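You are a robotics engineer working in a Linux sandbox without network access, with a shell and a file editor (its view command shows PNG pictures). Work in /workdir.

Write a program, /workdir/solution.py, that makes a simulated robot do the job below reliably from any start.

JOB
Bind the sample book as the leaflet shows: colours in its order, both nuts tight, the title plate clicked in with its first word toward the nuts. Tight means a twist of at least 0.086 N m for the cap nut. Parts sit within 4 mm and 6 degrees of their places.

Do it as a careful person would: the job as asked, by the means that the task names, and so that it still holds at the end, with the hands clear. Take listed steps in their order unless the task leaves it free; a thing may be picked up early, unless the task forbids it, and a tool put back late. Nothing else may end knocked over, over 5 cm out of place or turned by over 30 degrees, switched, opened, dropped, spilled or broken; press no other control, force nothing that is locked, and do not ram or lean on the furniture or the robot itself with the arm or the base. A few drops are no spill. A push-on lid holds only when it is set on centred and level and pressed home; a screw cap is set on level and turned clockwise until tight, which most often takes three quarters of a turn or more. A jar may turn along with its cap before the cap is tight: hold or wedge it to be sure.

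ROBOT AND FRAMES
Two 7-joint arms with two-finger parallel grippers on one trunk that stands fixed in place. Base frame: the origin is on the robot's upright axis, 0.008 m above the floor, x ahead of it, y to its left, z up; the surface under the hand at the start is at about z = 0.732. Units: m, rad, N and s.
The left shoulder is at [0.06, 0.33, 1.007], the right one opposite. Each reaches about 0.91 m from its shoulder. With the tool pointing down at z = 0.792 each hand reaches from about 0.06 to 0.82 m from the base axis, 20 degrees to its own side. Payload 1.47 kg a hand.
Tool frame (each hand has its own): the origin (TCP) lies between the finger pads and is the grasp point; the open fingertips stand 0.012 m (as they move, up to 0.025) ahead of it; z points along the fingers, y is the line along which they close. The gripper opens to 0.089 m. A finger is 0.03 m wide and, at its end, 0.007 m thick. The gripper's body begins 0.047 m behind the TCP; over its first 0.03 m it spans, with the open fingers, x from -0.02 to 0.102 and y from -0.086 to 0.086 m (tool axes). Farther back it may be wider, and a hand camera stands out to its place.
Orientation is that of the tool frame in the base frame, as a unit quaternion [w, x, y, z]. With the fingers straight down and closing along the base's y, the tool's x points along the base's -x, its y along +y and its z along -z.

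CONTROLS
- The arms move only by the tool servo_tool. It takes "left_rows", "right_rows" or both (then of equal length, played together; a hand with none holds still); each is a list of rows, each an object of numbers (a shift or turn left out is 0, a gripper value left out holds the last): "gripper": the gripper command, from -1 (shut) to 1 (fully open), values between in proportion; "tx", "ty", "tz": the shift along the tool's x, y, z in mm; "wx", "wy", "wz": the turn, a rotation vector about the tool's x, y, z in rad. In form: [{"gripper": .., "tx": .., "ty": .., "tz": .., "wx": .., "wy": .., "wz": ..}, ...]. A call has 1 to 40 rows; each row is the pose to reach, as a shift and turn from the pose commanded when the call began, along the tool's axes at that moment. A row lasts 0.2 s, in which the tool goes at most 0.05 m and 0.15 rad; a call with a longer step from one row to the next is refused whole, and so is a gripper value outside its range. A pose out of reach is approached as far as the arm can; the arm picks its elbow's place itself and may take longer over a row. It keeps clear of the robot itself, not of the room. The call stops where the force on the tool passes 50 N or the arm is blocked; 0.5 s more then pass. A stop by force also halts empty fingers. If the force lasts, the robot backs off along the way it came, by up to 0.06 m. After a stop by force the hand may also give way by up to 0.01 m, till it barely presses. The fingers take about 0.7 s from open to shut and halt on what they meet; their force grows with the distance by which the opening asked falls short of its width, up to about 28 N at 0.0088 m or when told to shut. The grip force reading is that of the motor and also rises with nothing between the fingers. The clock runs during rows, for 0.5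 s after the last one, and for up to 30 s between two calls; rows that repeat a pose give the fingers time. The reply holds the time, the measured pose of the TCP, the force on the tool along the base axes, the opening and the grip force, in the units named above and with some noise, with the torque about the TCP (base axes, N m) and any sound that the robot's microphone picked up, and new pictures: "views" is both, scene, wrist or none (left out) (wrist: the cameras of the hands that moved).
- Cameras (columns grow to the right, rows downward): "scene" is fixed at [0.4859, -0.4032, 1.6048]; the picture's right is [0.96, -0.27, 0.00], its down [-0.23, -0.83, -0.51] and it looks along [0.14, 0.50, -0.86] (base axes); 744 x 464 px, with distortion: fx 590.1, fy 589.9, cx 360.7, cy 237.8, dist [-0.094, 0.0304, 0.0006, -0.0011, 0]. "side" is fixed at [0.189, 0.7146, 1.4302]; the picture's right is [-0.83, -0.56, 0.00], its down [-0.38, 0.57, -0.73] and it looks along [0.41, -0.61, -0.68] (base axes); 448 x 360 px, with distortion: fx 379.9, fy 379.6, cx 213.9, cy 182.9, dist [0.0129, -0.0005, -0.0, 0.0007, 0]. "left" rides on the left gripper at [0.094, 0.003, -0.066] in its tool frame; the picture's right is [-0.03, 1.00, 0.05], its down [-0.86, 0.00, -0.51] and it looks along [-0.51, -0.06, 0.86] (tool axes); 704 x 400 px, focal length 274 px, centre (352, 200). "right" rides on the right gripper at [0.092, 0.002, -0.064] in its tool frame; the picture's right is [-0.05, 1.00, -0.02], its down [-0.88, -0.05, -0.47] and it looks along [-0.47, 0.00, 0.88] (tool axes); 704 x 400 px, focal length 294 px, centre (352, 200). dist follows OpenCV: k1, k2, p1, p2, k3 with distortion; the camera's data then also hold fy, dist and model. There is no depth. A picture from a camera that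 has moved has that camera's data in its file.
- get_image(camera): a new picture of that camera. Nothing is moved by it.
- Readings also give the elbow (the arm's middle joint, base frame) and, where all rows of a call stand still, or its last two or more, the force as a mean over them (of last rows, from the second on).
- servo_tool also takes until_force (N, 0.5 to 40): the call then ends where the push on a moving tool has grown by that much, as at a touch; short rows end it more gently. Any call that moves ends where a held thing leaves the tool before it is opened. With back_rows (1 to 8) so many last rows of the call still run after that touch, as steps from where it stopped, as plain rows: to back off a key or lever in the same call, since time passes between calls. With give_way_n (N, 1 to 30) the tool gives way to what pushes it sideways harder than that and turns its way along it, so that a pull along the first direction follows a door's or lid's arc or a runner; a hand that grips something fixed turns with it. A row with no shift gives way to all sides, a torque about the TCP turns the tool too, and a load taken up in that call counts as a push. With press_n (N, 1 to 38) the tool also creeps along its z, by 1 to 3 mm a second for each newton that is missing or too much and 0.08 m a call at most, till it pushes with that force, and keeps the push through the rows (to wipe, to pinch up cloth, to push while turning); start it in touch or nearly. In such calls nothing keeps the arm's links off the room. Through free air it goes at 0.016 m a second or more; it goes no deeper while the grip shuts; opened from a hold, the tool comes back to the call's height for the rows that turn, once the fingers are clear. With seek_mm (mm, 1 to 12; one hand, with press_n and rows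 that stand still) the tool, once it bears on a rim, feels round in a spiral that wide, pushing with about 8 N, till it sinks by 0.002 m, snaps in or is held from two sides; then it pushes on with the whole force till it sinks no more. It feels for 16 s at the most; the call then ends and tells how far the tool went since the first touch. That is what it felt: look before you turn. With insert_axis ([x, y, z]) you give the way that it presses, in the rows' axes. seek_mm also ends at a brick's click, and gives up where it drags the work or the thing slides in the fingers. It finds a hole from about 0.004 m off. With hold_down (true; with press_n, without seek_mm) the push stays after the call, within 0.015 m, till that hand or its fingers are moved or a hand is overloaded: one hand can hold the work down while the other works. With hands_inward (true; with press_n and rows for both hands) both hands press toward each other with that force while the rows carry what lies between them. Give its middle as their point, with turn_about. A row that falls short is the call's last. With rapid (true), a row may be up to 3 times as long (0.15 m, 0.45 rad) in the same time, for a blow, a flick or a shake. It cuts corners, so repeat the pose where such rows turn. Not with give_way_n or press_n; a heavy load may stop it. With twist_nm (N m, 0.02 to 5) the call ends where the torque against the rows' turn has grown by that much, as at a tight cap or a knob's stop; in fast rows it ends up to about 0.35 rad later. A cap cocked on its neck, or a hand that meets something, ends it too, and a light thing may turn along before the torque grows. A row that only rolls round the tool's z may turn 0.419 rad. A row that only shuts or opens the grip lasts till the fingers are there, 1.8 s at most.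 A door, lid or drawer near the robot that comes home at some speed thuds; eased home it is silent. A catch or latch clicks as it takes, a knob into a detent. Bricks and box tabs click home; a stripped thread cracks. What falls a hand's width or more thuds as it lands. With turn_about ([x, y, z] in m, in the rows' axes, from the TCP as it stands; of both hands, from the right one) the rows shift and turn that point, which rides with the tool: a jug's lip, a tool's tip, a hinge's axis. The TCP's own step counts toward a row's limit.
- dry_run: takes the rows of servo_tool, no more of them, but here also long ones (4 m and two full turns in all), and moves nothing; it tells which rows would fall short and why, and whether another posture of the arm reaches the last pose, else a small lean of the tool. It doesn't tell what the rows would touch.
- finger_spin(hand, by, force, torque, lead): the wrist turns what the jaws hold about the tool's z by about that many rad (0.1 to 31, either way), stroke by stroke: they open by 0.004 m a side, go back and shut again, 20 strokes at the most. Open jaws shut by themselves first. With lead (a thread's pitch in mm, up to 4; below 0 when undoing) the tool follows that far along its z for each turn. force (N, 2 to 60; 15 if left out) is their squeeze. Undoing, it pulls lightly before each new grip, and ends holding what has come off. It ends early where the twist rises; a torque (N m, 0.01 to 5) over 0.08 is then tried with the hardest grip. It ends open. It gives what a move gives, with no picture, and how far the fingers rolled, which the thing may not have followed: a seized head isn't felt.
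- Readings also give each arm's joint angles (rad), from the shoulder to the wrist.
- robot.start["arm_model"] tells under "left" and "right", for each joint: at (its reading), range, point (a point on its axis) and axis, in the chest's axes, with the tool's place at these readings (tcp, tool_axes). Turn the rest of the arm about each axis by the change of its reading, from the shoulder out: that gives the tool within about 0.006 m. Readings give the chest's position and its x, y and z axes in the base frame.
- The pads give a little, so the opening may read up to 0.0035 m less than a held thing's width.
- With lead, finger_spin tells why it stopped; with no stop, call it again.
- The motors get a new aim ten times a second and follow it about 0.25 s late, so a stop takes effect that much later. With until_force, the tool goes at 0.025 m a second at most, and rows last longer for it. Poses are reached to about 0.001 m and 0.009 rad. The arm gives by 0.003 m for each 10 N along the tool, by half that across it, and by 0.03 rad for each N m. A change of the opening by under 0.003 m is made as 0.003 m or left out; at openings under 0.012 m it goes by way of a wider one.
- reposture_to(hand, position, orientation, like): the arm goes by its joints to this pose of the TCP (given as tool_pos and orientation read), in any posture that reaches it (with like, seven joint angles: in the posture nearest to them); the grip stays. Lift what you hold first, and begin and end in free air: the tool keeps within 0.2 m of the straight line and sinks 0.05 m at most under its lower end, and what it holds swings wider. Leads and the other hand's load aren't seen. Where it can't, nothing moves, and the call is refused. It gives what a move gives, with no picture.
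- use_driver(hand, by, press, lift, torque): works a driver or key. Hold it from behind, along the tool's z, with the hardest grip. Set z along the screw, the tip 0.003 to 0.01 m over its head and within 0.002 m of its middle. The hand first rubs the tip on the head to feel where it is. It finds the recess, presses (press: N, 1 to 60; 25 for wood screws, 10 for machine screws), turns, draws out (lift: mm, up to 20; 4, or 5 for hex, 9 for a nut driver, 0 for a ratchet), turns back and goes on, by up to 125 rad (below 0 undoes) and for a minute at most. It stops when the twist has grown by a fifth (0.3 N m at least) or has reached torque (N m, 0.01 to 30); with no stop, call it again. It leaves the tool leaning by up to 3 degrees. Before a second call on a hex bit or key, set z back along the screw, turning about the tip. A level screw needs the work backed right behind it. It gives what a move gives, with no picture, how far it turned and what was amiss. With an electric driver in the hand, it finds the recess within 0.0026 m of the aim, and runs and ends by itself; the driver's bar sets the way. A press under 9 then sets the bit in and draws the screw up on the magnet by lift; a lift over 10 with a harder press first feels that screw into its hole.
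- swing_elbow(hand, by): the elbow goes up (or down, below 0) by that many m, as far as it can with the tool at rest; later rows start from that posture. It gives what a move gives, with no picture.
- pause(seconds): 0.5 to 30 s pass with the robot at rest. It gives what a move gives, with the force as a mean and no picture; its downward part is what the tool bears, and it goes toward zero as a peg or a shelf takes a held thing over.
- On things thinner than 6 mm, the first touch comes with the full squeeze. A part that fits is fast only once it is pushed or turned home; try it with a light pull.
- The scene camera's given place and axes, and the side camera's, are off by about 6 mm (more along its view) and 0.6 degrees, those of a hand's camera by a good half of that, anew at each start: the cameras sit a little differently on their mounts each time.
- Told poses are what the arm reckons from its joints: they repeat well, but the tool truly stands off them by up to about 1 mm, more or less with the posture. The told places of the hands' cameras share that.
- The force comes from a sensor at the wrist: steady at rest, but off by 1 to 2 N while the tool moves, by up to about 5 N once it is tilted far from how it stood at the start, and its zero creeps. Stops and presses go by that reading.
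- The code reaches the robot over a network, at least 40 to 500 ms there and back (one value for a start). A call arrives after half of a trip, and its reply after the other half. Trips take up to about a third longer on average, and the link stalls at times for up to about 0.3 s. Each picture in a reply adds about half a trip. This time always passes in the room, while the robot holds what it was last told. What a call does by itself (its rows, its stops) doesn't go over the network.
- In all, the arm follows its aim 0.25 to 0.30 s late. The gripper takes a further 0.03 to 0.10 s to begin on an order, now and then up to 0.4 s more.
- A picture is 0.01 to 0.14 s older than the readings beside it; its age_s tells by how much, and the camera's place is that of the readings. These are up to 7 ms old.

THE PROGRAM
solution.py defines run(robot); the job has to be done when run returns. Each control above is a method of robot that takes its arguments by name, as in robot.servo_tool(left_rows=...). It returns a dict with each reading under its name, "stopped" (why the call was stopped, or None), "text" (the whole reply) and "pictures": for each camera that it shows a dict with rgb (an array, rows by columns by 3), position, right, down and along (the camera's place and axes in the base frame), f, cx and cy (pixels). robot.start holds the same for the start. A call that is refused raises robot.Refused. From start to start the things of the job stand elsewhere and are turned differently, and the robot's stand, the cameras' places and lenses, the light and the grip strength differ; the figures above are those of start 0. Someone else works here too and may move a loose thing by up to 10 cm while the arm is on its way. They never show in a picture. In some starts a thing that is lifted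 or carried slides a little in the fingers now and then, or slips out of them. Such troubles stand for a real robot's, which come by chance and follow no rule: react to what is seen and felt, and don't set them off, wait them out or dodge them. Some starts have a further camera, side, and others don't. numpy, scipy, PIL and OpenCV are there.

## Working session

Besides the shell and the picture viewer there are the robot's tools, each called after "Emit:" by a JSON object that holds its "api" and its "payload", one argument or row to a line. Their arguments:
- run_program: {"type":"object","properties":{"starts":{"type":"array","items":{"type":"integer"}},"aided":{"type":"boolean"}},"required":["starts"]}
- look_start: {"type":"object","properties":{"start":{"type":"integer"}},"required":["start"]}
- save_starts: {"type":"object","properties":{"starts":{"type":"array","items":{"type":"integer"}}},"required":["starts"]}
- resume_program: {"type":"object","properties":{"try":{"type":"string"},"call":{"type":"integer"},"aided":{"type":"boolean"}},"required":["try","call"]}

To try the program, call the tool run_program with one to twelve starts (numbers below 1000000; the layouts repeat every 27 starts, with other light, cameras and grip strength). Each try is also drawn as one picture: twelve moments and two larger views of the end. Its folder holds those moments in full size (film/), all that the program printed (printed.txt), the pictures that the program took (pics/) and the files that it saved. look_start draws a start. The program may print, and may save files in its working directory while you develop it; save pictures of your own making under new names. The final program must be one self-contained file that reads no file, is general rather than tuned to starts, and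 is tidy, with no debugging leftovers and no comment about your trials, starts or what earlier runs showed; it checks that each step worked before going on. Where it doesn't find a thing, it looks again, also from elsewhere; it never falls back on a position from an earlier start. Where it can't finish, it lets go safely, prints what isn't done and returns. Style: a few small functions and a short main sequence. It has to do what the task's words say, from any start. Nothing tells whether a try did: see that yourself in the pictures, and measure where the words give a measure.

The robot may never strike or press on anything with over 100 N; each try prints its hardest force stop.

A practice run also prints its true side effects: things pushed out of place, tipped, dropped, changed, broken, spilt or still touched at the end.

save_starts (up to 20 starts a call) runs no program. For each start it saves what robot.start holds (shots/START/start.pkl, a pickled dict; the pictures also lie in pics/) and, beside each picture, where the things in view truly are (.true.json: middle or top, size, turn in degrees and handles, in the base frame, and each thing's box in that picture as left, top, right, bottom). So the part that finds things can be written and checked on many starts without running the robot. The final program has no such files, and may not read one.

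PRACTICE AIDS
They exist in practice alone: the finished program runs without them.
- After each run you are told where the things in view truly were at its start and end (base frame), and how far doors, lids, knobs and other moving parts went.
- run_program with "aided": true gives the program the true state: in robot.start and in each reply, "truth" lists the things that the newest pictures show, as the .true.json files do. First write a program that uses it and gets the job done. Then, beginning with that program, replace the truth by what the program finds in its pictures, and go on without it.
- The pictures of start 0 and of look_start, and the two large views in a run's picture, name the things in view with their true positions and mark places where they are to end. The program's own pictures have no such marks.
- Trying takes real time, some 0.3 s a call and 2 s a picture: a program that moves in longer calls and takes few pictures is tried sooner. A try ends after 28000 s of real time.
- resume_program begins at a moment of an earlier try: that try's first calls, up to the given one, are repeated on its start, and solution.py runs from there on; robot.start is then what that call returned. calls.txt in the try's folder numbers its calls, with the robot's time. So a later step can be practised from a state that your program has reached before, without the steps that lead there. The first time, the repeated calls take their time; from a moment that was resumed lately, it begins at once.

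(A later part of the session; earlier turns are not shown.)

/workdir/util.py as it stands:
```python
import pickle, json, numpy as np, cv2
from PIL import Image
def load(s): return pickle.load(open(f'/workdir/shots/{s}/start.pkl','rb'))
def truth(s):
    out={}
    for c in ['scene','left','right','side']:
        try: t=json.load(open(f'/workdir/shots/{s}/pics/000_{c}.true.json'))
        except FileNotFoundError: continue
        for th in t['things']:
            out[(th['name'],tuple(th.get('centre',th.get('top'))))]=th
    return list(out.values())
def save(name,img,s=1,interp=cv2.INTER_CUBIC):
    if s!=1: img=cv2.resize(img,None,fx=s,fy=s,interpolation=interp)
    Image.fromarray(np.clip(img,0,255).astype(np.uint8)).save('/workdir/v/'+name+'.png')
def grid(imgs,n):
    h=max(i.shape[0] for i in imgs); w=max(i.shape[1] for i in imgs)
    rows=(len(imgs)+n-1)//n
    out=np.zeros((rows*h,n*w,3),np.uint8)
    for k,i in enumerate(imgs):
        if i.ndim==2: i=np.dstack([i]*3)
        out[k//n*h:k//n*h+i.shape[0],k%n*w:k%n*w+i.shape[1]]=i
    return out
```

View /workdir/v/a.png

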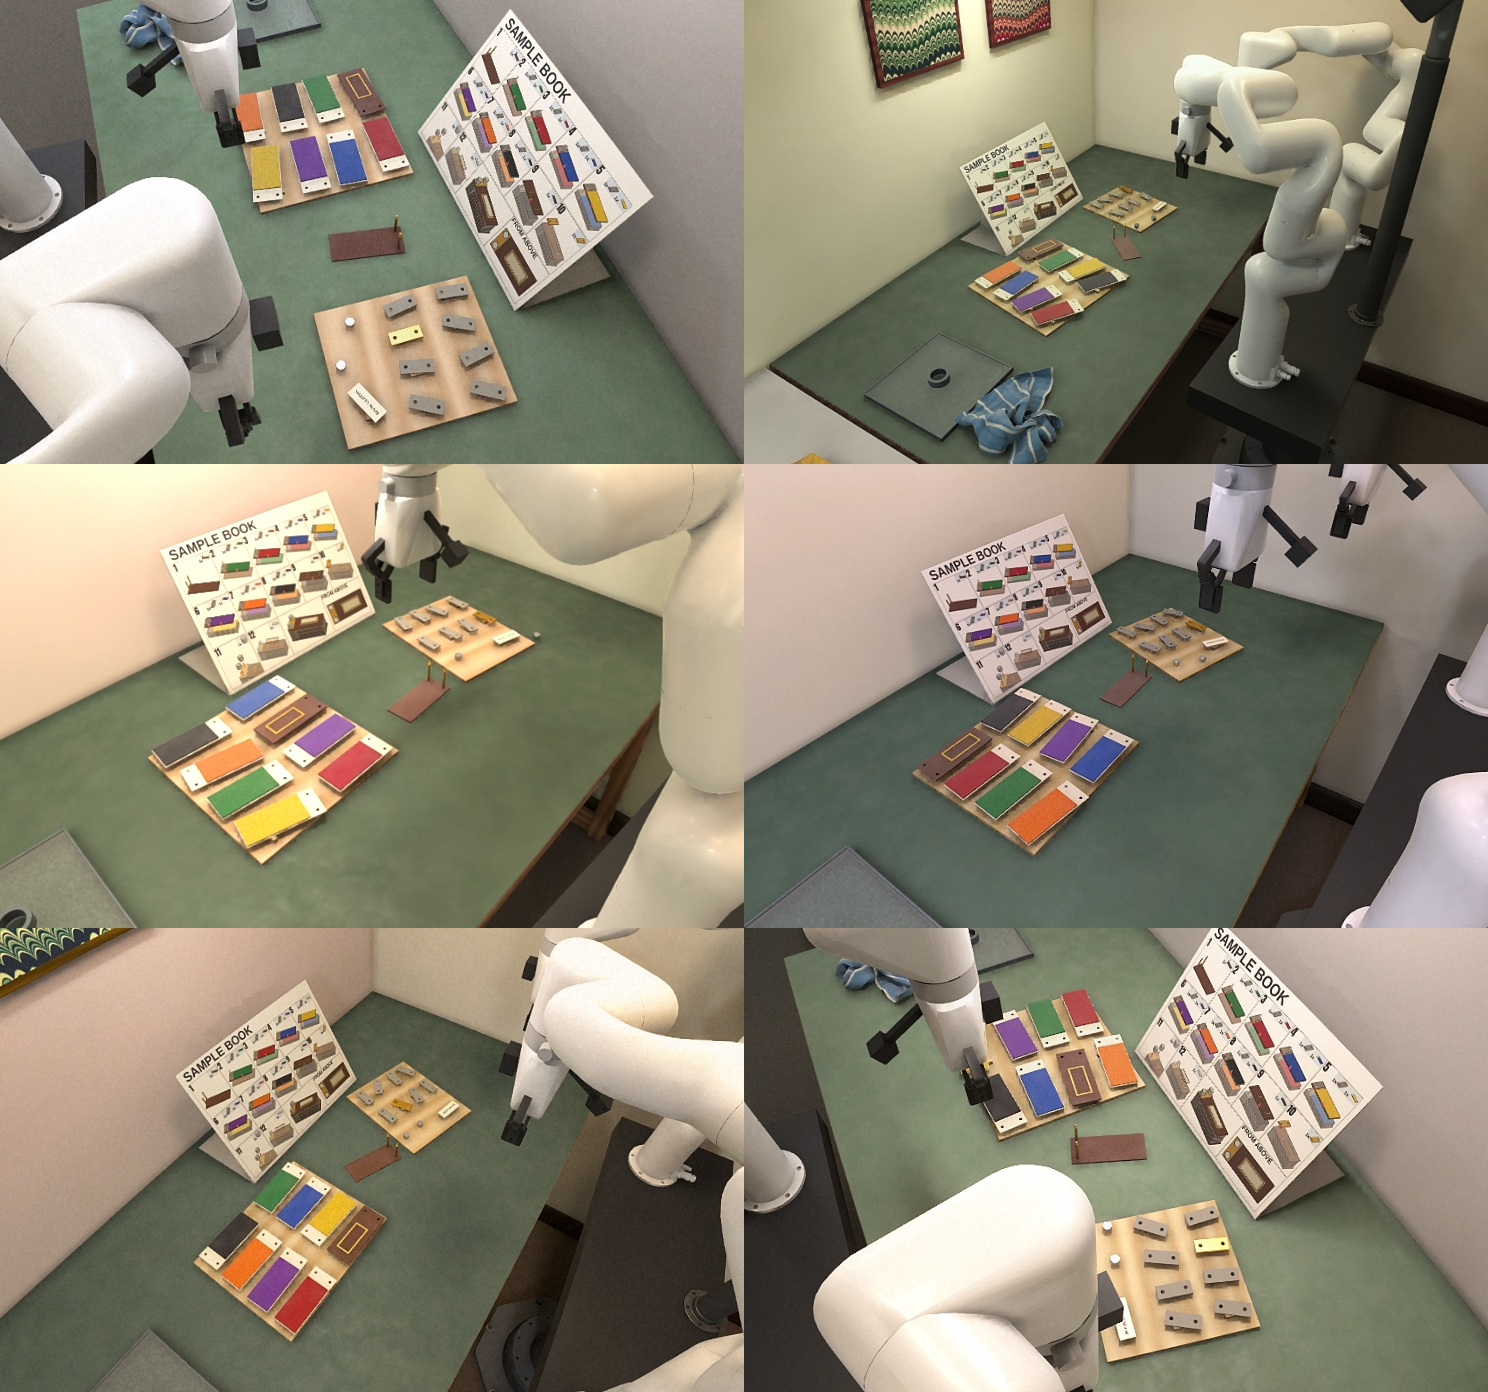

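View /workdir/v/c.png

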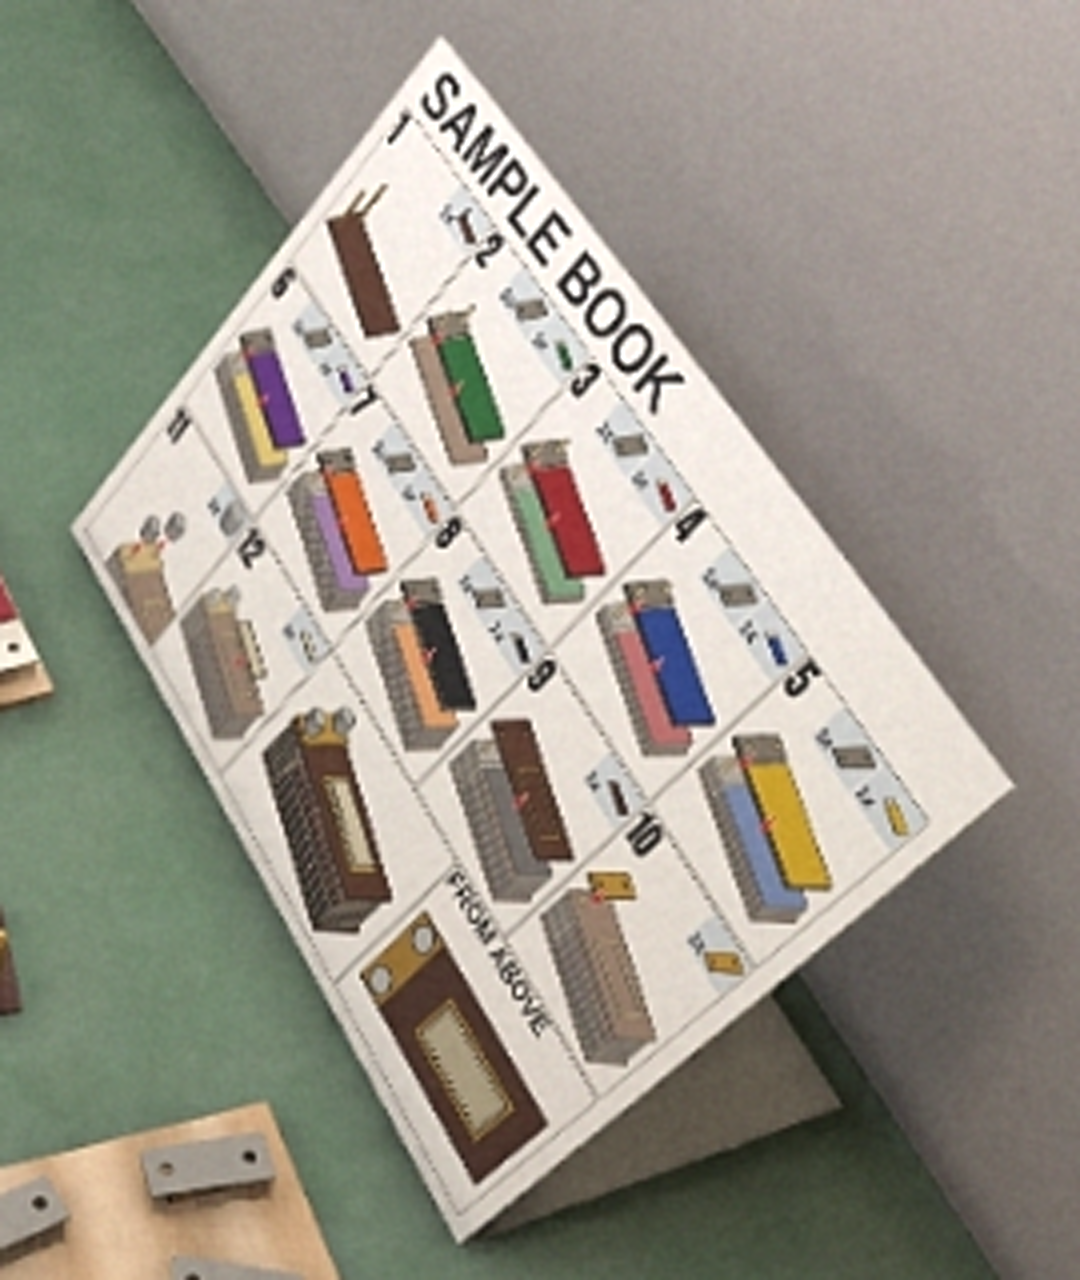

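```bash
cd /workdir; python3 -c "
from util import *
def top(p,z,x0=0.25,x1=1.05,y0=-0.5,y1=0.7,res=0.0025):
    xs=np.arange(x1,x0,-res); ys=np.arange(y1,y0,-res)
    Y,X=np.meshgrid(ys,xs)
    P=np.stack([X,Y,np.full_like(X,z)],-1)-p['position']
    d=P@p['along']; u=P@p['right']/d; v=P@p['down']/d
    if 'dist' in p:
        k=p['dist']; r2=u*u+v*v; s=1+k[0]*r2+k[1]*r2*r2; u=u*s; v=v*s
    return cv2.remap(p['rgb'],(u*p['f']+p['cx']).astype('f'),(v*p['f']+p['cy']).astype('f'),cv2.INTER_LINEAR)
ims=[]
for s in range(27):
    z=[x for x in truth(s) if x['name']=='spacer'][0]['centre'][2]
    im=top(load(s)['pictures']['scene'],z,res=0.003); cv2.putText(im,str(s),(5,20),0,0.7,(255,255,0),2); ims.append(im)
save('a',grid(ims,5))
for s in range(27):
    t=truth(s); L=load(s)
    c=np.array([x['centre'] for x in t if 'leaf' in x['name'] or 'front' in x['name']]); d=np.array([x['centre'] for x in t if 'spacer' in x['name']])
    print(s,c.min(0),c.max(0),d.min(0),d.max(0),L['left_tool_pos'],L['right_tool_pos'],L['chest position'],round(L['pictures']['left']['f']),round(L['pictures']['right']['f']),L['pictures']['left']['rgb'].shape)
"
```

```text
0 [0.484 0.278 0.751] [0.724 0.437 0.751] [ 0.647 -0.204  0.751] [ 0.745 -0.036  0.751] [0.4604, 0.1822, 1.0167] [0.4209, -0.1923, 1.0414] [0.0, -0.0001, 1.007] 274 294 (400, 704, 3)
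1 [0.53  0.248 0.761] [0.781 0.443 0.761] [ 0.681 -0.202  0.76 ] [ 0.785 -0.055  0.76 ] [0.3835, 0.0779, 1.064] [0.3829, -0.259, 1.0544] [0.0, 0.0001, 1.007] 271 324 (400, 704, 3)
2 [0.503 0.348 0.753] [0.75  0.521 0.753] [ 0.659 -0.143  0.752] [0.756 0.023 0.752] [0.5867, 0.177, 0.9752] [0.4158, -0.2026, 1.0543] [0.0001, 0.0, 1.007] 303 294 (400, 704, 3)
3 [0.547 0.29  0.75 ] [0.781 0.452 0.751] [ 0.676 -0.217  0.75 ] [ 0.782 -0.046  0.75 ] [0.4364, 0.1545, 1.056] [0.3917, -0.2457, 1.0552] [-0.0001, 0.0, 1.007] 298 316 (400, 704, 3)
4 [0.602 0.2   0.77 ] [0.825 0.384 0.771] [ 0.663 -0.29   0.768] [ 0.789 -0.115  0.768] [0.3892, 0.0432, 1.0928] [0.4518, -0.3109, 1.0457] [0.0001, 0.0001, 1.007] 334 270 (400, 704, 3)
5 [0.48  0.304 0.767] [0.717 0.461 0.767] [ 0.592 -0.2    0.767] [ 0.7   -0.03   0.767] [0.4308, 0.1691, 1.0225] [0.3942, -0.2427, 1.0677] [-0.0, -0.0, 1.0071] 276 317 (400, 704, 3)
6 [0.488 0.278 0.766] [0.723 0.465 0.767] [ 0.645 -0.206  0.765] [ 0.736 -0.037  0.765] [0.4342, 0.1604, 1.0559] [0.4205, -0.1934, 1.0544] [0.0, -0.0001, 1.007] 322 324 (400, 704, 3)
7 [0.475 0.27  0.758] [0.74  0.483 0.758] [ 0.577 -0.203  0.757] [ 0.691 -0.034  0.757] [0.4436, 0.1338, 1.0357] [0.4237, -0.1863, 1.0429] [0.0, -0.0001, 1.0072] 310 297 (400, 704, 3)
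8 [0.57  0.276 0.755] [0.832 0.477 0.755] [ 0.66  -0.206  0.753] [ 0.785 -0.026  0.753] [0.4949, 0.1891, 0.9736] [0.5424, -0.2004, 0.9882] [0.0001, -0.0, 1.0071] 266 315 (400, 704, 3)
9 [0.528 0.35  0.76 ] [0.769 0.51  0.76 ] [ 0.664 -0.146  0.757] [0.756 0.027 0.757] [0.4114, 0.2111, 1.0834] [0.6341, -0.205, 0.9761] [0.0, -0.0001, 1.007] 281 276 (400, 704, 3)
10 [0.558 0.138 0.765] [0.825 0.354 0.765] [ 0.616 -0.31   0.764] [ 0.739 -0.145  0.764] [0.3892, 0.0434, 1.0518] [0.3845, -0.2561, 1.0835] [0.0001, 0.0001, 1.007] 300 274 (400, 704, 3)
11 [0.593 0.178 0.768] [0.873 0.41  0.768] [ 0.651 -0.278  0.766] [ 0.742 -0.125  0.766] [0.4459, 0.1243, 1.058] [0.4557, -0.2991, 1.0114] [-0.0002, 0.0001, 1.0071] 318 263 (400, 704, 3)
12 [0.58  0.182 0.756] [0.848 0.407 0.757] [ 0.613 -0.265  0.755] [ 0.731 -0.118  0.755] [0.4526, 0.097, 1.0153] [0.4354, -0.3085, 1.0413] [0.0001, 0.0002, 1.007] 269 303 (400, 704, 3)
13 [0.545 0.153 0.767] [0.803 0.351 0.768] [ 0.606 -0.313  0.768] [ 0.707 -0.154  0.768] [0.4584, 0.0666, 0.9996] [0.435, -0.31, 0.9914] [-0.0002, 0.0001, 1.0071] 293 286 (400, 704, 3)
14 [0.595 0.142 0.758] [0.837 0.332 0.759] [ 0.648 -0.325  0.758] [ 0.767 -0.178  0.758] [0.4539, 0.0893, 0.9962] [0.3829, -0.2598, 1.057] [-0.0001, -0.0001, 1.0072] 323 297 (400, 704, 3)
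15 [0.554 0.279 0.765] [0.78  0.459 0.766] [ 0.655 -0.205  0.763] [ 0.74  -0.043  0.763] [0.3798, 0.0959, 1.076] [0.3977, -0.236, 1.0829] [0.0001, 0.0, 1.0069] 289 335 (400, 704, 3)
16 [0.539 0.312 0.765] [0.771 0.499 0.765] [ 0.639 -0.17   0.765] [ 0.764 -0.01   0.765] [0.4237, 0.1851, 1.057] [0.3335, -0.2054, 1.0383] [-0.0001, -0.0, 1.0069] 326 310 (400, 704, 3)
17 [0.576 0.26  0.753] [0.834 0.445 0.753] [ 0.662 -0.239  0.752] [ 0.771 -0.084  0.752] [0.4272, 0.1779, 1.015] [0.4843, -0.2258, 0.9817] [0.0, -0.0001, 1.0072] 298 286 (400, 704, 3)
18 [0.494 0.209 0.764] [0.772 0.425 0.764] [ 0.583 -0.272  0.763] [ 0.714 -0.096  0.763] [0.4546, 0.0872, 1.0089] [0.3975, -0.2373, 1.0533] [0.0001, -0.0002, 1.0071] 329 270 (400, 704, 3)
19 [0.511 0.292 0.767] [0.774 0.48  0.768] [ 0.637 -0.182  0.767] [ 0.738 -0.011  0.767] [0.4227, 0.189, 1.0706] [0.443, -0.222, 0.986] [0.0001, 0.0001, 1.007] 302 289 (400, 704, 3)
20 [0.57  0.249 0.753] [0.837 0.457 0.754] [ 0.664 -0.228  0.752] [ 0.762 -0.062  0.752] [0.4322, 0.1655, 1.0084] [0.443, -0.2984, 1.0134] [0.0, -0.0, 1.0069] 321 329 (400, 704, 3)
21 [0.532 0.11  0.766] [0.807 0.326 0.767] [ 0.628 -0.341  0.766] [ 0.728 -0.182  0.766] [0.3884, 0.0461, 1.0875] [0.4285, -0.3128, 1.0518] [-0.0001, 0.0001, 1.0069] 331 316 (400, 704, 3)
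22 [0.518 0.269 0.764] [0.763 0.452 0.764] [ 0.677 -0.201  0.765] [ 0.764 -0.041  0.765] [0.3733, 0.1195, 1.0817] [0.467, -0.1652, 0.9975] [-0.0001, 0.0002, 1.0069] 310 299 (400, 704, 3)
23 [0.517 0.236 0.759] [0.761 0.43  0.759] [ 0.613 -0.23   0.759] [ 0.702 -0.073  0.759] [0.4469, 0.1195, 1.0244] [0.3316, -0.2071, 0.9795] [-0.0001, -0.0, 1.0071] 275 289 (400, 704, 3)
24 [0.476 0.281 0.77 ] [0.737 0.464 0.77 ] [ 0.631 -0.21   0.767] [ 0.721 -0.046  0.767] [0.4381, 0.1505, 0.9887] [0.3905, -0.248, 1.0613] [0.0, -0.0001, 1.0072] 294 299 (400, 704, 3)
25 [0.572 0.235 0.764] [0.852 0.454 0.764] [ 0.662 -0.247  0.761] [ 0.751 -0.072  0.761] [0.4506, 0.1067, 0.987] [0.5018, -0.27, 0.9908] [0.0001, -0.0, 1.007] 327 321 (400, 704, 3)
26 [0.512 0.236 0.757] [0.757 0.402 0.758] [ 0.612 -0.243  0.756] [ 0.713 -0.079  0.756] [0.389, 0.0445, 1.0837] [0.5486, -0.3355, 1.0109] [0.0001, 0.0, 1.0071] 305 298 (400, 704, 3)
```

View /workdir/v/a.png

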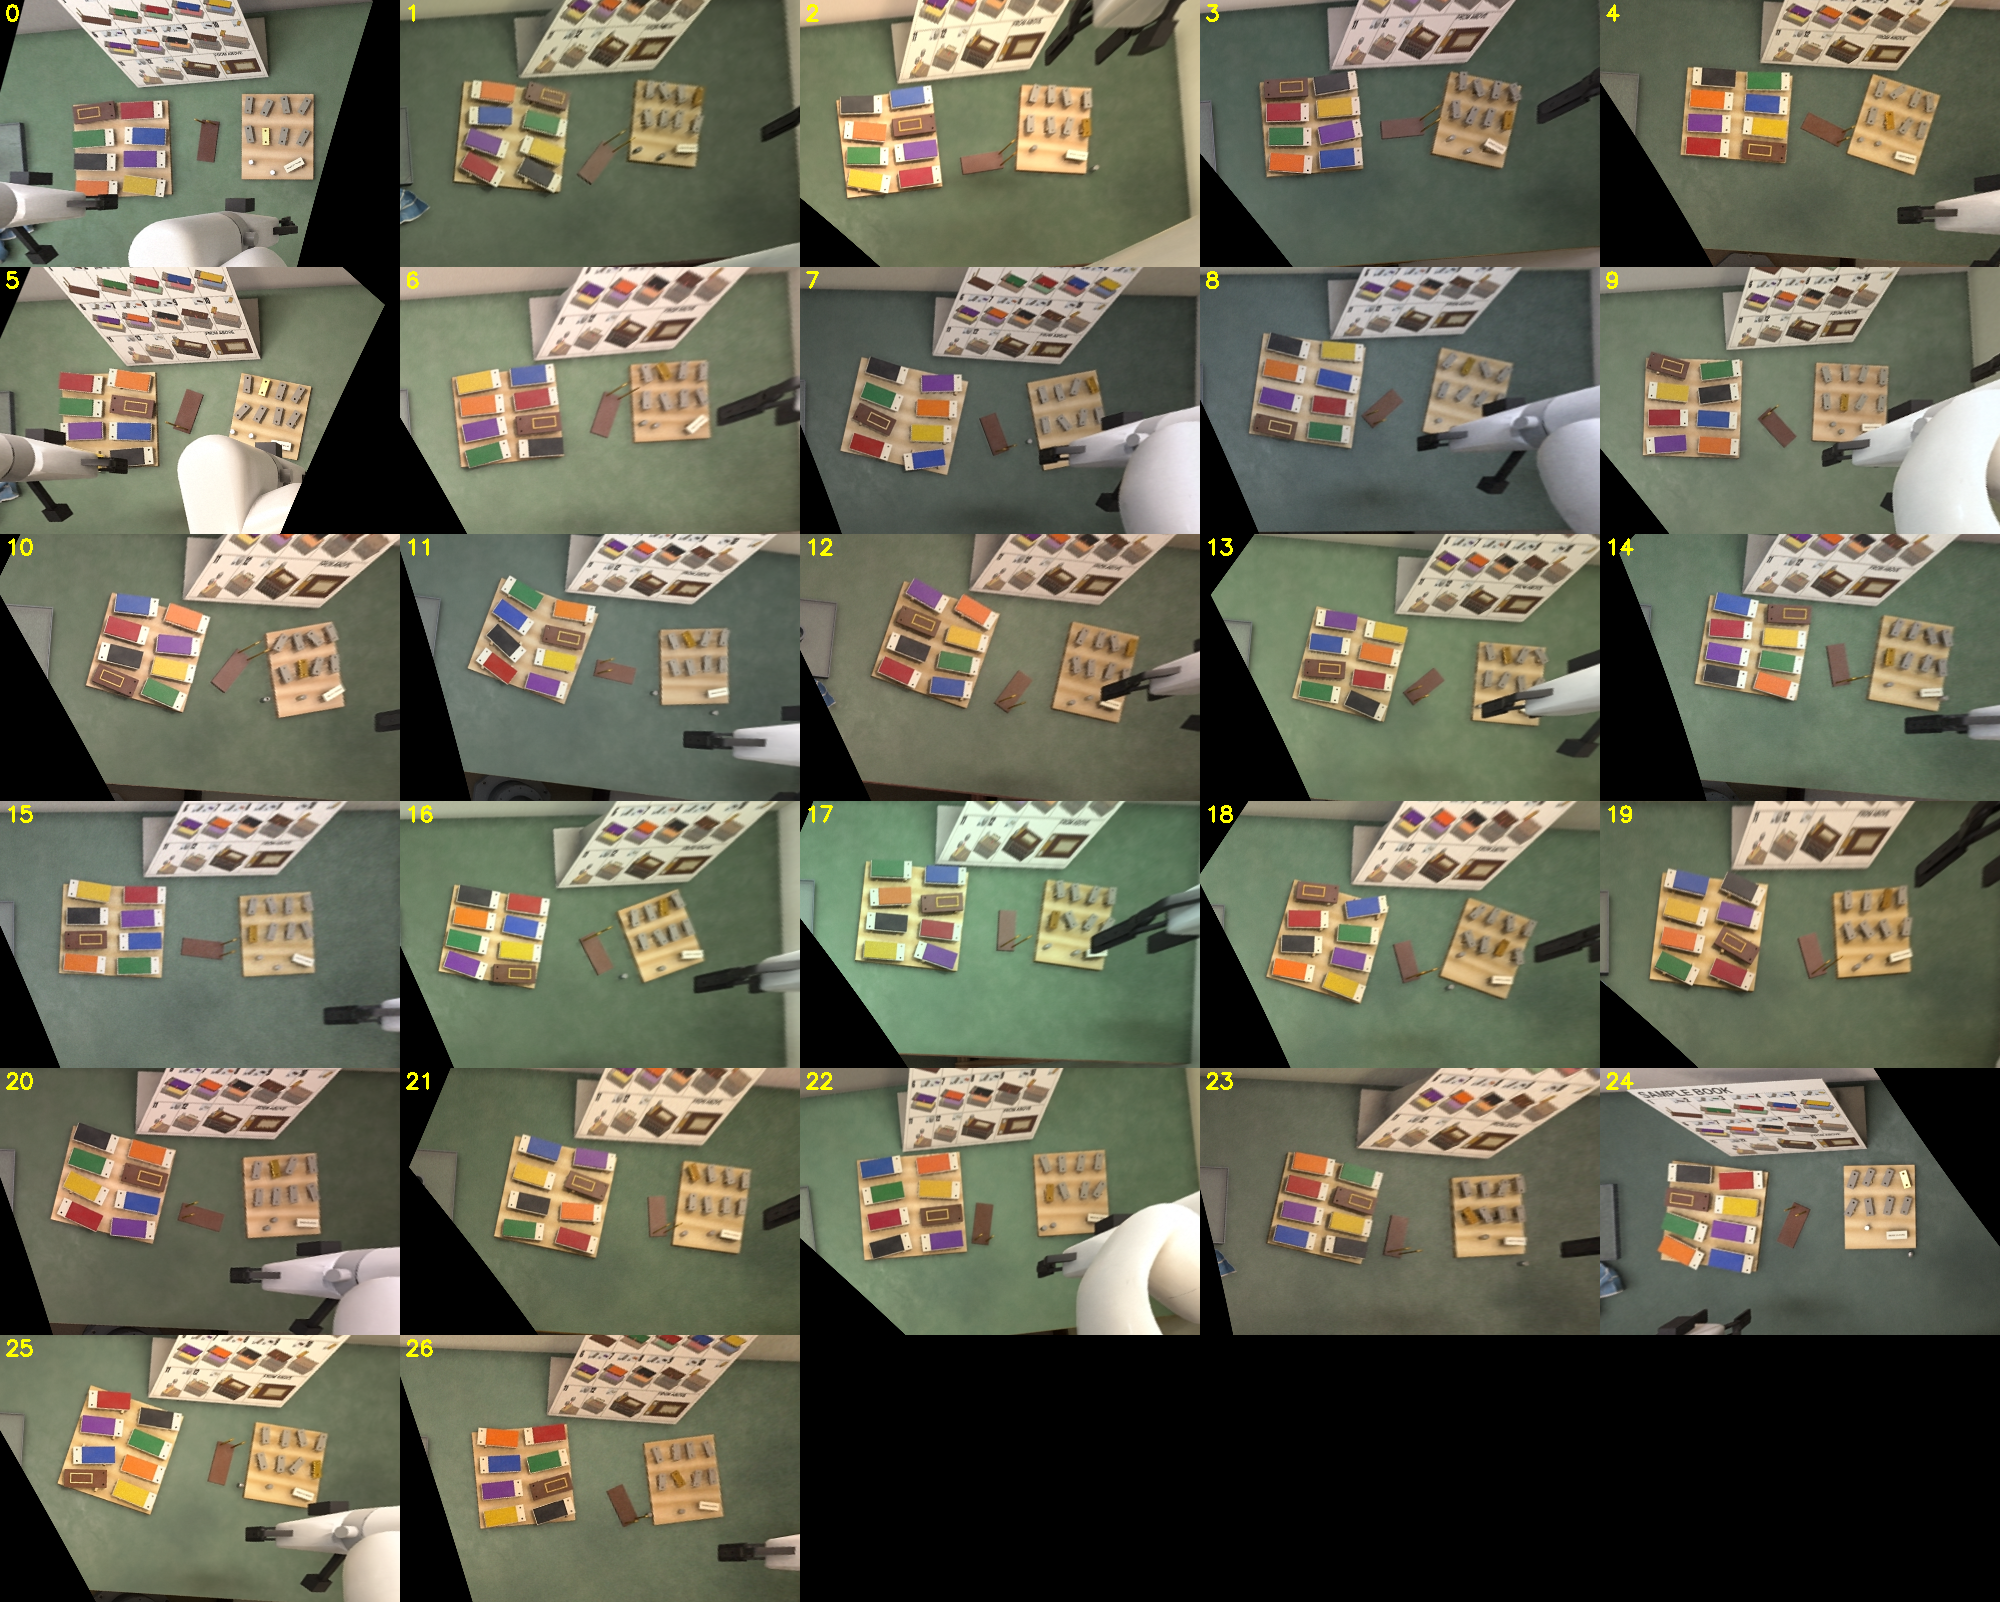

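```bash
cd /workdir; cat > solution.py <<'E'
import numpy as np, pickle
from scipy.spatial.transform import Rotation as Rot
LOG=[]
def quatR(q): return Rot.from_quat([q[1],q[2],q[3],q[0]]).as_matrix()
def down(yaw,pitch=0.0):
    return Rot.from_euler('z',yaw).as_matrix()@np.diag([-1.,1,-1])@Rot.from_euler('y',-pitch).as_matrix()
class Bot:
    def __init__(s,r): s.r=r; s.last=r.start
    def pose(s,h): return np.array(s.last[h+'_tool_pos']),quatR(s.last[h+'_orientation'])
    def move(s,h,p,R,grip=None,**kw):
        p0,R0=s.pose(h); d=R0.T@(np.array(p)-p0); w=Rot.from_matrix(R0.T@R).as_rotvec()
        n=int(max(np.linalg.norm(d)/0.045,np.linalg.norm(w)/0.14))+1
        rows=[dict(zip(['tx','ty','tz','wx','wy','wz'],map(float,np.r_[d*1000,w]*(i+1)/n))) for i in range(n)]
        if grip is not None: rows[0]['gripper']=grip
        s.last=s.r.servo_tool(**{h+'_rows':rows},**kw)
        print(h,np.round(p,4),s.last[h+'_tool_pos'],np.round(Rot.from_matrix(R.T@s.pose(h)[1]).as_rotvec(),4),s.last['stopped'],s.last['time_s'],s.last[h+'_joint angles'])
    def pic(s,c,tag=''):
        o=s.r.get_image(camera=c); LOG.append((tag,c,o)); return o
def run(robot):
    b=Bot(robot)
    print(robot.start.get('truth'))
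    print([a for a in dir(robot) if not a.startswith('_')])
    b.move('right',[0.45,-0.35,1.0],down(0))
    b.move('left',[0.70,0.09,1.0],down(0,0.5)); o=b.pic('left'); print(o['text']); print(b.last['text'])
    b.move('left',[0.80,0.19,0.93],down(0,0.6)); b.pic('left')
    b.move('left',[0.80,0.02,0.93],down(0,0.6)); b.pic('left')
    b.move('left',[0.77,0.02,0.84],down(0,0.6)); b.pic('left')
    b.move('left',[0.77,0.19,0.84],down(0,0.6)); b.pic('left')
    b.move('left',[0.67,0.09,0.81],down(0)); b.pic('left')
    b.move('left',[0.66,0.09,0.77],down(0)); b.pic('left')
    b.move('left',[0.66,0.09,0.77],down(0,0.6)); b.pic('left')
    b.move('left',[0.64,0.09,0.83],down(0))
    b.move('left',[0.576,0.279,0.83],down(np.pi/2)); b.pic('left')
    b.move('left',[0.576,0.279,0.785],down(np.pi/2)); b.pic('left')
    b.move('left',[0.716,0.434,0.785],down(np.pi/2),0.0); b.pic('left')
    b.move('left',[0.716,0.434,0.80],down(0),-1); b.pic('left')
    b.move('left',[0.50,0.279,0.79],down(0),1); b.pic('left')
    b.move('left',[0.55,0.35,0.95],down(0)); b.pic('left')
    b.move('right',[0.62,-0.12,0.92],down(0)); b.pic('right')
    b.move('right',[0.66,-0.07,0.79],down(0)); b.pic('right')
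    b.move('right',[0.57,-0.04,0.785],down(0)); b.pic('right')
    b.move('right',[0.57,-0.17,0.785],down(0)); b.pic('right')
    b.move('right',[0.57,-0.17,0.795],down(0),-0.5); b.pic('right')
    b.pic('scene')
    pickle.dump(LOG,open('log.pkl','wb'))
E
```

```text
(no output)
```

Emit:
{"api": "run_program", "payload": {
  "starts": [0],
  "aided": true
}}

```text
start 0: the program ran to its end; ended at 57 s after 41 calls; force stops 0; side effects: none; picture: runs/003_start0/film.png
truly, at the start (base frame, m): back cover middle [0.636, 0.095, 0.758], turned 173.0 degrees; green sample leaf middle [0.637, 0.437, 0.751], turned 95.0 degrees; spacer middle [0.655, -0.039, 0.751], turned 101.0 degrees; red sample leaf middle [0.724, 0.29, 0.751], turned 94.0 degrees; spacer middle [0.742, -0.204, 0.751], turned -119.0 degrees; blue sample leaf middle [0.646, 0.278, 0.751], turned -92.0 degrees; spacer middle [0.651, -0.142, 0.751], turned -101.0 degrees; yellow sample leaf middle [0.495, 0.279, 0.751], turned 83.0 degrees; spacer middle [0.647, -0.201, 0.751], turned -117.0 degrees; purple sample leaf middle [0.576, 0.279, 0.751], turned 91.0 degrees; spacer middle [0.743, -0.036, 0.751], turned 85.0 degrees; orange sample leaf middle [0.484, 0.423, 0.751], turned 88.0 degrees; spacer middle [0.736, -0.09, 0.751], turned 65.0 degrees; black sample leaf middle [0.567, 0.43, 0.751], turned 90.0 degrees; spacer middle [0.745, -0.146, 0.751], turned -78.0 degrees; front cover middle [0.716, 0.434, 0.751], turned 99.0 degrees
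truly, at the end (base frame, m): back cover middle [0.636, 0.095, 0.758], turned 173.0 degrees; green sample leaf middle [0.637, 0.437, 0.751], turned 95.0 degrees; spacer middle [0.655, -0.039, 0.751], turned 101.0 degrees; red sample leaf middle [0.724, 0.29, 0.751], turned 94.0 degrees; spacer middle [0.742, -0.204, 0.751], turned -119.0 degrees; blue sample leaf middle [0.646, 0.278, 0.751], turned -92.0 degrees; spacer middle [0.651, -0.142, 0.751], turned -101.0 degrees; yellow sample leaf middle [0.495, 0.279, 0.751], turned 83.0 degrees; spacer middle [0.647, -0.201, 0.751], turned -117.0 degrees; purple sample leaf middle [0.576, 0.279, 0.751], turned 91.0 degrees; spacer middle [0.743, -0.036, 0.751], turned 85.0 degrees; orange sample leaf middle [0.484, 0.423, 0.751], turned 88.0 degrees; spacer middle [0.736, -0.09, 0.751], turned 65.0 degrees; black sample leaf middle [0.567, 0.43, 0.751], turned 90.0 degrees; spacer middle [0.745, -0.146, 0.751], turned -78.0 degrees; front cover middle [0.716, 0.434, 0.751], turned 99.0 degrees
9302] [ 0.0006 -0.0049  0.0019] None 6.9 [0.403, 0.67, -0.255, 1.475, 0.042, 0.421, -2.927]
left [0.8  0.02 0.93] [0.8003, 0.0196, 0.9306] [-0.0012  0.0014 -0.0038] None 9.2 [0.585, 0.92, -0.253, 1.025, -0.108, 0.677, -2.588]
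left [0.77 0.02 0.84] [0.7707, 0.0213, 0.8393] [-0.0031 -0.0011 -0.0032] None 11.3 [0.661, 0.922, -0.311, 1.306, -0.12, 0.412, -2.503]
left [0.77 0.19 0.84] [0.7705, 0.1876, 0.8399] [ 0.0037 -0.003   0.0051] None 14.3 [0.332, 0.716, -0.155, 1.66, -0.175, 0.187, -2.742]
left [0.67 0.09 0.81] [0.6709, 0.0924, 0.8114] [ 0.006  0.002 -0.002] None 17.5 [0.335, 0.805, 0.049, 1.321, -0.035, 1.018, -2.752]
left [0.66 0.09 0.77] [0.6594, 0.0901, 0.7685] [-0.004  0.002 -0.002] None 19.2 [0.365, 0.836, 0.023, 1.396, -0.024, 0.913, -2.745]
left [0.66 0.09 0.77] [0.6607, 0.0892, 0.7715] [-0.0013  0.0014  0.0025] None 22.3 [0.803, 0.719, -0.456, 1.96, -0.33, -0.017, -2.283]
left [0.64 0.09 0.83] [0.6389, 0.0897, 0.8287] [ 0.002 -0.006  0.006] None 24.6 [0.36, 0.668, 0.045, 1.503, -0.033, 0.965, -2.733]
left [0.576 0.279 0.83 ] [0.5757, 0.2791, 0.8311] [ 0.      0.0028 -0.0113] None 27.9 [0.384, 0.349, -0.304, 2.023, 0.15, 0.789, -1.569]
left [0.576 0.279 0.785] [0.576, 0.279, 0.784] [-0.0057  0.      0.0014] None 29.6 [0.358, 0.447, -0.271, 2.035, 0.185, 0.689, -1.604]
left [0.716 0.434 0.785] [0.716, 0.4337, 0.7861] [-0.0014  0.0014  0.0057] None 32.1 [0.019, 0.897, -0.269, 1.262, 0.25, 1.016, -1.861]
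left [0.716 0.434 0.8  ] [0.7166, 0.434, 0.7998] [ 0.    -0.006  0.002] None 36.0 [-0.492, 0.929, 0.527, 1.251, -0.473, 1.079, -3.065]
left [0.5   0.279 0.79 ] [0.4994, 0.2783, 0.79] [-0.006  0.     0.   ] None 38.7 [-0.628, 0.298, 0.733, 2.335, -0.36, 0.613, -2.761]
left [0.55 0.35 0.95] [0.5512, 0.3507, 0.9504] [ 0.002  0.002 -0.008] None 41.4 [-1.018, 0.166, 1.025, 1.981, -0.157, 1.08, -3.06]
right [ 0.62 -0.12  0.92] [0.6193, -0.122, 0.9211] [ 0.    -0.002  0.   ] None 44.9 [0.916, 0.576, -0.731, 1.539, 0.405, 1.182, -3.032]
right [ 0.66 -0.07  0.79] [0.6597, -0.0684, 0.7903] [0. 0. 0.] None 47.9 [0.799, 0.925, -0.583, 1.319, 0.531, 1.052, -3.004]
right [ 0.57  -0.04   0.785] [0.5707, -0.0402, 0.7841] [0. 0. 0.] None 50.6 [1.052, 0.737, -0.644, 1.705, 0.548, 0.887, -2.965]
right [ 0.57  -0.17   0.785] [0.5694, -0.1684, 0.7841] [ 0.     0.    -0.002] None 53.5 [0.634, 0.497, -0.346, 1.972, 0.25, 0.712, -3.007]
right [ 0.57  -0.17   0.795] [0.5702, -0.1721, 0.7956] [-0.002 -0.002  0.   ] None 56.4 [0.63, 0.473, -0.351, 1.972, 0.237, 0.733, -3.005]
```

```bash
cd /workdir; ls runs/003_start0 runs/003_start0/*/; head -c 9000 runs/003_start0/printed.txt | tail -c 6300; cat runs/003_start0/calls.txt | head
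```

```text
runs/003_start0:
calls.txt
film
film.png
log.pkl
pics
printed.txt
solution.py

runs/003_start0/film/:
00_0s.png
01_7s.png
02_14s.png
03_20s.png
04_25s.png
05_30s.png
06_36s.png
07_41s.png
08_48s.png
09_53s.png
10_57s.png
11_57s.png

runs/003_start0/pics/:
000_left.json
000_left.png
000_right.json
000_right.png
000_scene.json
000_scene.png
000_side.json
000_side.png
003_left.json
003_left.png
006_left.json
006_left.png
008_left.json
008_left.png
010_left.json
010_left.png
013_left.json
013_left.png
015_left.json
015_left.png
017_left.json
017_left.png
020_left.json
020_left.png
024_left.json
024_left.png
027_left.json
027_left.png
029_left.json
029_left.png
032_left.json
032_left.png
034_left.json
034_left.png
037_left.json
037_left.png
039_right.json
039_right.png
042_right.json
042_right.png
044_right.json
044_right.png
047_right.json
047_right.png
049_right.json
049_right.png
050_scene.json
050_scene.png
[{'name': 'back cover', 'centre': [0.636, 0.095, 0.758], 'size': [0.127, 0.054, 0.052], 'yaw': 173.0, 'tilt': 0, 'foot_top_z': [0.732, 0.784]}, {'name': 'green sample leaf', 'centre': [0.637, 0.437, 0.751], 'size': [0.125, 0.052, 0.005], 'yaw': 95.0, 'tilt': 0, 'foot_top_z': [0.748, 0.753]}, {'name': 'spacer', 'centre': [0.655, -0.039, 0.751], 'size': [0.021, 0.052, 0.003], 'yaw': 101.0, 'tilt': 0, 'foot_top_z': [0.75, 0.753]}, {'name': 'red sample leaf', 'centre': [0.724, 0.29, 0.751], 'size': [0.125, 0.052, 0.005], 'yaw': 94.0, 'tilt': 0, 'foot_top_z': [0.748, 0.753]}, {'name': 'spacer', 'centre': [0.742, -0.204, 0.751], 'size': [0.021, 0.052, 0.003], 'yaw': -119.0, 'tilt': 0, 'foot_top_z': [0.75, 0.753]}, {'name': 'blue sample leaf', 'centre': [0.646, 0.278, 0.751], 'size': [0.125, 0.052, 0.005], 'yaw': -92.0, 'tilt': 0, 'foot_top_z': [0.748, 0.753]}, {'name':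 'spacer', 'centre': [0.651, -0.142, 0.751], 'size': [0.021, 0.052, 0.003], 'yaw': -101.0, 'tilt': 0, 'foot_top_z': [0.75, 0.753]}, {'name': 'yellow sample leaf', 'centre': [0.495, 0.279, 0.751], 'size': [0.125, 0.052, 0.005], 'yaw': 83.0, 'tilt': 0, 'foot_top_z': [0.748, 0.753]}, {'name': 'spacer', 'centre': [0.647, -0.201, 0.751], 'size': [0.021, 0.052, 0.003], 'yaw': -117.0, 'tilt': 0, 'foot_top_z': [0.75, 0.753]}, {'name': 'purple sample leaf', 'centre': [0.576, 0.279, 0.751], 'size': [0.125, 0.052, 0.005], 'yaw': 91.0, 'tilt': 0, 'foot_top_z': [0.748, 0.753]}, {'name': 'spacer', 'centre': [0.743, -0.036, 0.751], 'size': [0.021, 0.052, 0.003], 'yaw': 85.0, 'tilt': 0, 'foot_top_z': [0.75, 0.753]}, {'name': 'orange sample leaf', 'centre': [0.484, 0.423, 0.751], 'size': [0.125, 0.052, 0.005], 'yaw': 88.0, 'tilt': 0, 'foot_top_z': [0.748, 0.753]}, {'name': 'spacer', 'centre': [0.736, -0.09, 0.751], 'size': [0.021, 0.052, 0.003], 'yaw': 65.0, 'tilt': 0, 'foot_top_z': [0.75, 0.753]}, {'name': 'black sample leaf', 'centre': [0.567, 0.43, 0.751], 'size': [0.125, 0.052, 0.005], 'yaw': 90.0, 'tilt': 0, 'foot_top_z': [0.748, 0.753]}, {'name': 'spacer', 'centre': [0.745, -0.146, 0.751], 'size': [0.021, 0.052, 0.003], 'yaw': -78.0, 'tilt': 0, 'foot_top_z': [0.75, 0.753]}, {'name': 'front cover', 'centre': [0.716, 0.434, 0.751], 'size': [0.127, 0.054, 0.006], 'yaw': 99.0, 'tilt': 0, 'foot_top_z': [0.748, 0.754]}]
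['Refused', 'start']
right [ 0.45 -0.35  1.  ] [0.45, -0.3491, 1.0001] [0. 0. 0.] None 2.3 [0.995, -0.489, -0.888, 2.222, -0.391, 1.265, -2.85]
left [0.7  0.09 1.  ] [0.7008, 0.09, 1.0] [-0.0014  0.0047  0.0024] None 4.3 [1.075, 0.55, -0.846, 1.585, 0.325, 0.716, -2.932]
taken
time_s: 4.3
left_tool_pos: [0.7008, 0.09, 1.0]
left_orientation: [0.245, 0.001, 0.969, 0.001]
left_force: [0.8, -1.4, 1.0]
left_wrist_torque: [0.16, 0.14, 0.05]
left_width: 0.0888
left_finger_force: 0.0
left_joint angles: [1.075, 0.55, -0.846, 1.585, 0.325, 0.716, -2.932]
left_elbow: [0.181, 0.1879, 1.239]
right_tool_pos: [0.4504, -0.349, 1.0002]
right_orientation: [0.001, 0.0, 1.0, 0.0]
right_force: [0.2, -0.3, -0.3]
right_wrist_torque: [0.04, 0.02, 0.0]
right_width: 0.0888
right_finger_force: 0.1
right_joint angles: [1.014, -0.497, -0.901, 2.22, -0.403, 1.271, -2.84]
right_elbow: [0.036, -0.4461, 1.2802]
left joints allow a turn about the tool's z of: [0.349, -6.283]
chest position: [0.0, -0.0001, 1.007]
chest axes: [[1.0, 0.0, 0.0], [0.0, 1.0, 0.0], [0.0, 0.0, 1.0]]
left [0.8  0.19 0.93] [0.7991, 0.1898, 0.9302] [ 0.0006 -0.0049  0.0019] None 6.9 [0.403, 0.67, -0.255, 1.475, 0.042, 0.421, -2.927]
left [0.8  0.02 0.93] [0.8003, 0.0196, 0.9306] [-0.0012  0.0014 -0.0038] None 9.2 [0.585, 0.92, -0.253, 1.025, -0.108, 0.677, -2.588]
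left [0.77 0.02 0.84] [0.7707, 0.0213, 0.8393] [-0.0031 -0.0011 -0.0032] None 11.3 [0.661, 0.922, -0.311, 1.306, -0.12, 0.412, -2.503]
left [0.77 0.19 0.84] [0.7705, 0.1876, 0.8399] [ 0.0037 -0.003   0.0051] None 14.3 [0.332, 0.716, -0.155, 1.66, -0.175, 0.187, -2.742]
left [0.67 0.09 0.81] [0.6709, 0.0924, 0.8114] [ 0.006  0.002 -0.002] None 17.5 [0.335, 0.805, 0.049, 1.321, -0.035, 1.018, -2.752]
left [0.66 0.09 0.77] [0.6594, 0.0901, 0.7685] [-0.004  0.002 -0.002] None 19.2 [0.365, 0.836, 0.023, 1.396, -0.024, 0.913, -2.745]
left [0.66 0.09 0.77] [0.6607, 0.0892, 0.7715] [-0.0013  0.0014  0.0025] None 22.3 [0.803, 0.719, -0.456, 1.96, -0.33, -0.017, -2.283]
left [0.64 0.09 0.83] [0.6389, 0.0897, 0.8287] [ 0.002 -0.006  0.006] None 24.6 [0.36, 0.668, 0.045, 1.503, -0.033, 0.965, -2.733]
left [0.576 0.279 0.83 ] [0.5757, 0.2791, 0.8311] [ 0.      0.0028 -0.0113] None 27.9 [0.384, 0.349, -0.304, 2.023, 0.15, 0.789, -1.569]
left [0.576 0.279 0.785] [0.576, 0.279, 0.784] [-0.0057  0.      0.0014] None 29.6 [0.358, 0.447, -0.271, 2.035, 0.185, 0.689, -1.604]
left [0.716 0.434 0.785] [0.716, 0.4337, 0.7861] [-0.0014  0.0014  0.0057] None 32.1 [0.019, 0.897, -0.269, 1.262, 0.25, 1.016, -1.861]
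left [0.716 0.434 0.8  ] [0.7166, 0.434, 0.7998] [ 0.    -0.006  0.002] None 36.0 [-0.492, 0.929, 0.527, 1.251, -0.473, 1.079, -3.065]
left [0.5   0.279 0.79 ] [0.4994, 0.2783, 0.79] [-0.006  0.     0.   ] None 38.7 [-0.628, 0.298, 0.733, 2.335, -0.36, 0.613, -2.761]
left [0.55 0.35 0.95] [0.5512, 0.3507, 0.9504] [ 0.002  0.002 -0.008] None 41.4 [-1.018, 0.166, 1.025, 1.981, -0.157, 1.08, -3.06]
right [ 0.62 -0.12  0.92] [0.6193, -0.122, 0.9211] [ 0.    -0.002  0.   ] None 44.9 [0.916, 0.576, -0.731, 1.539, 0.405, 1.182, -3.032]
right [ 0.66 -0.07  0.79] [0.6597, -0.0684, 0.7903] [0. 0. 0.] None 47.9 [0.799, 0.925, -0.583, 1.319, 0.531, 1.052, -3.004]
right [ 0.57  -0.04   0.785] [0.5707, -0.0402, 0.7841] [0. 0. 0.] None 50.6 [1.052, 0.737, -0.644, 1.705, 0.548, 0.887, -2.965]
right [ 0.57  -0.17   0.785] [0.5694, -0.1684, 0.7841] [ 0.     0.    -0.002] None 53.5 [0.634, 0.497, -0.346, 1.972, 0.25, 0.712, -3.007]
right [ 0.57  -0.17   0.795] [0.5702, -0.1721, 0.7956] [-0.002 -0.002  0.   ] None 56.4 [0.63, 0.473, -0.351, 1.972, 0.237, 0.733, -3.005]
1 2.3 s servo_tool
2 4.3 s servo_tool
3 4.7 s get_image
4 6.9 s servo_tool
5 7.2 s get_image
6 9.2 s servo_tool
7 9.5 s get_image
8 11.3 s servo_tool
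9 11.6 s get_image
10 14.3 s servo_tool
```

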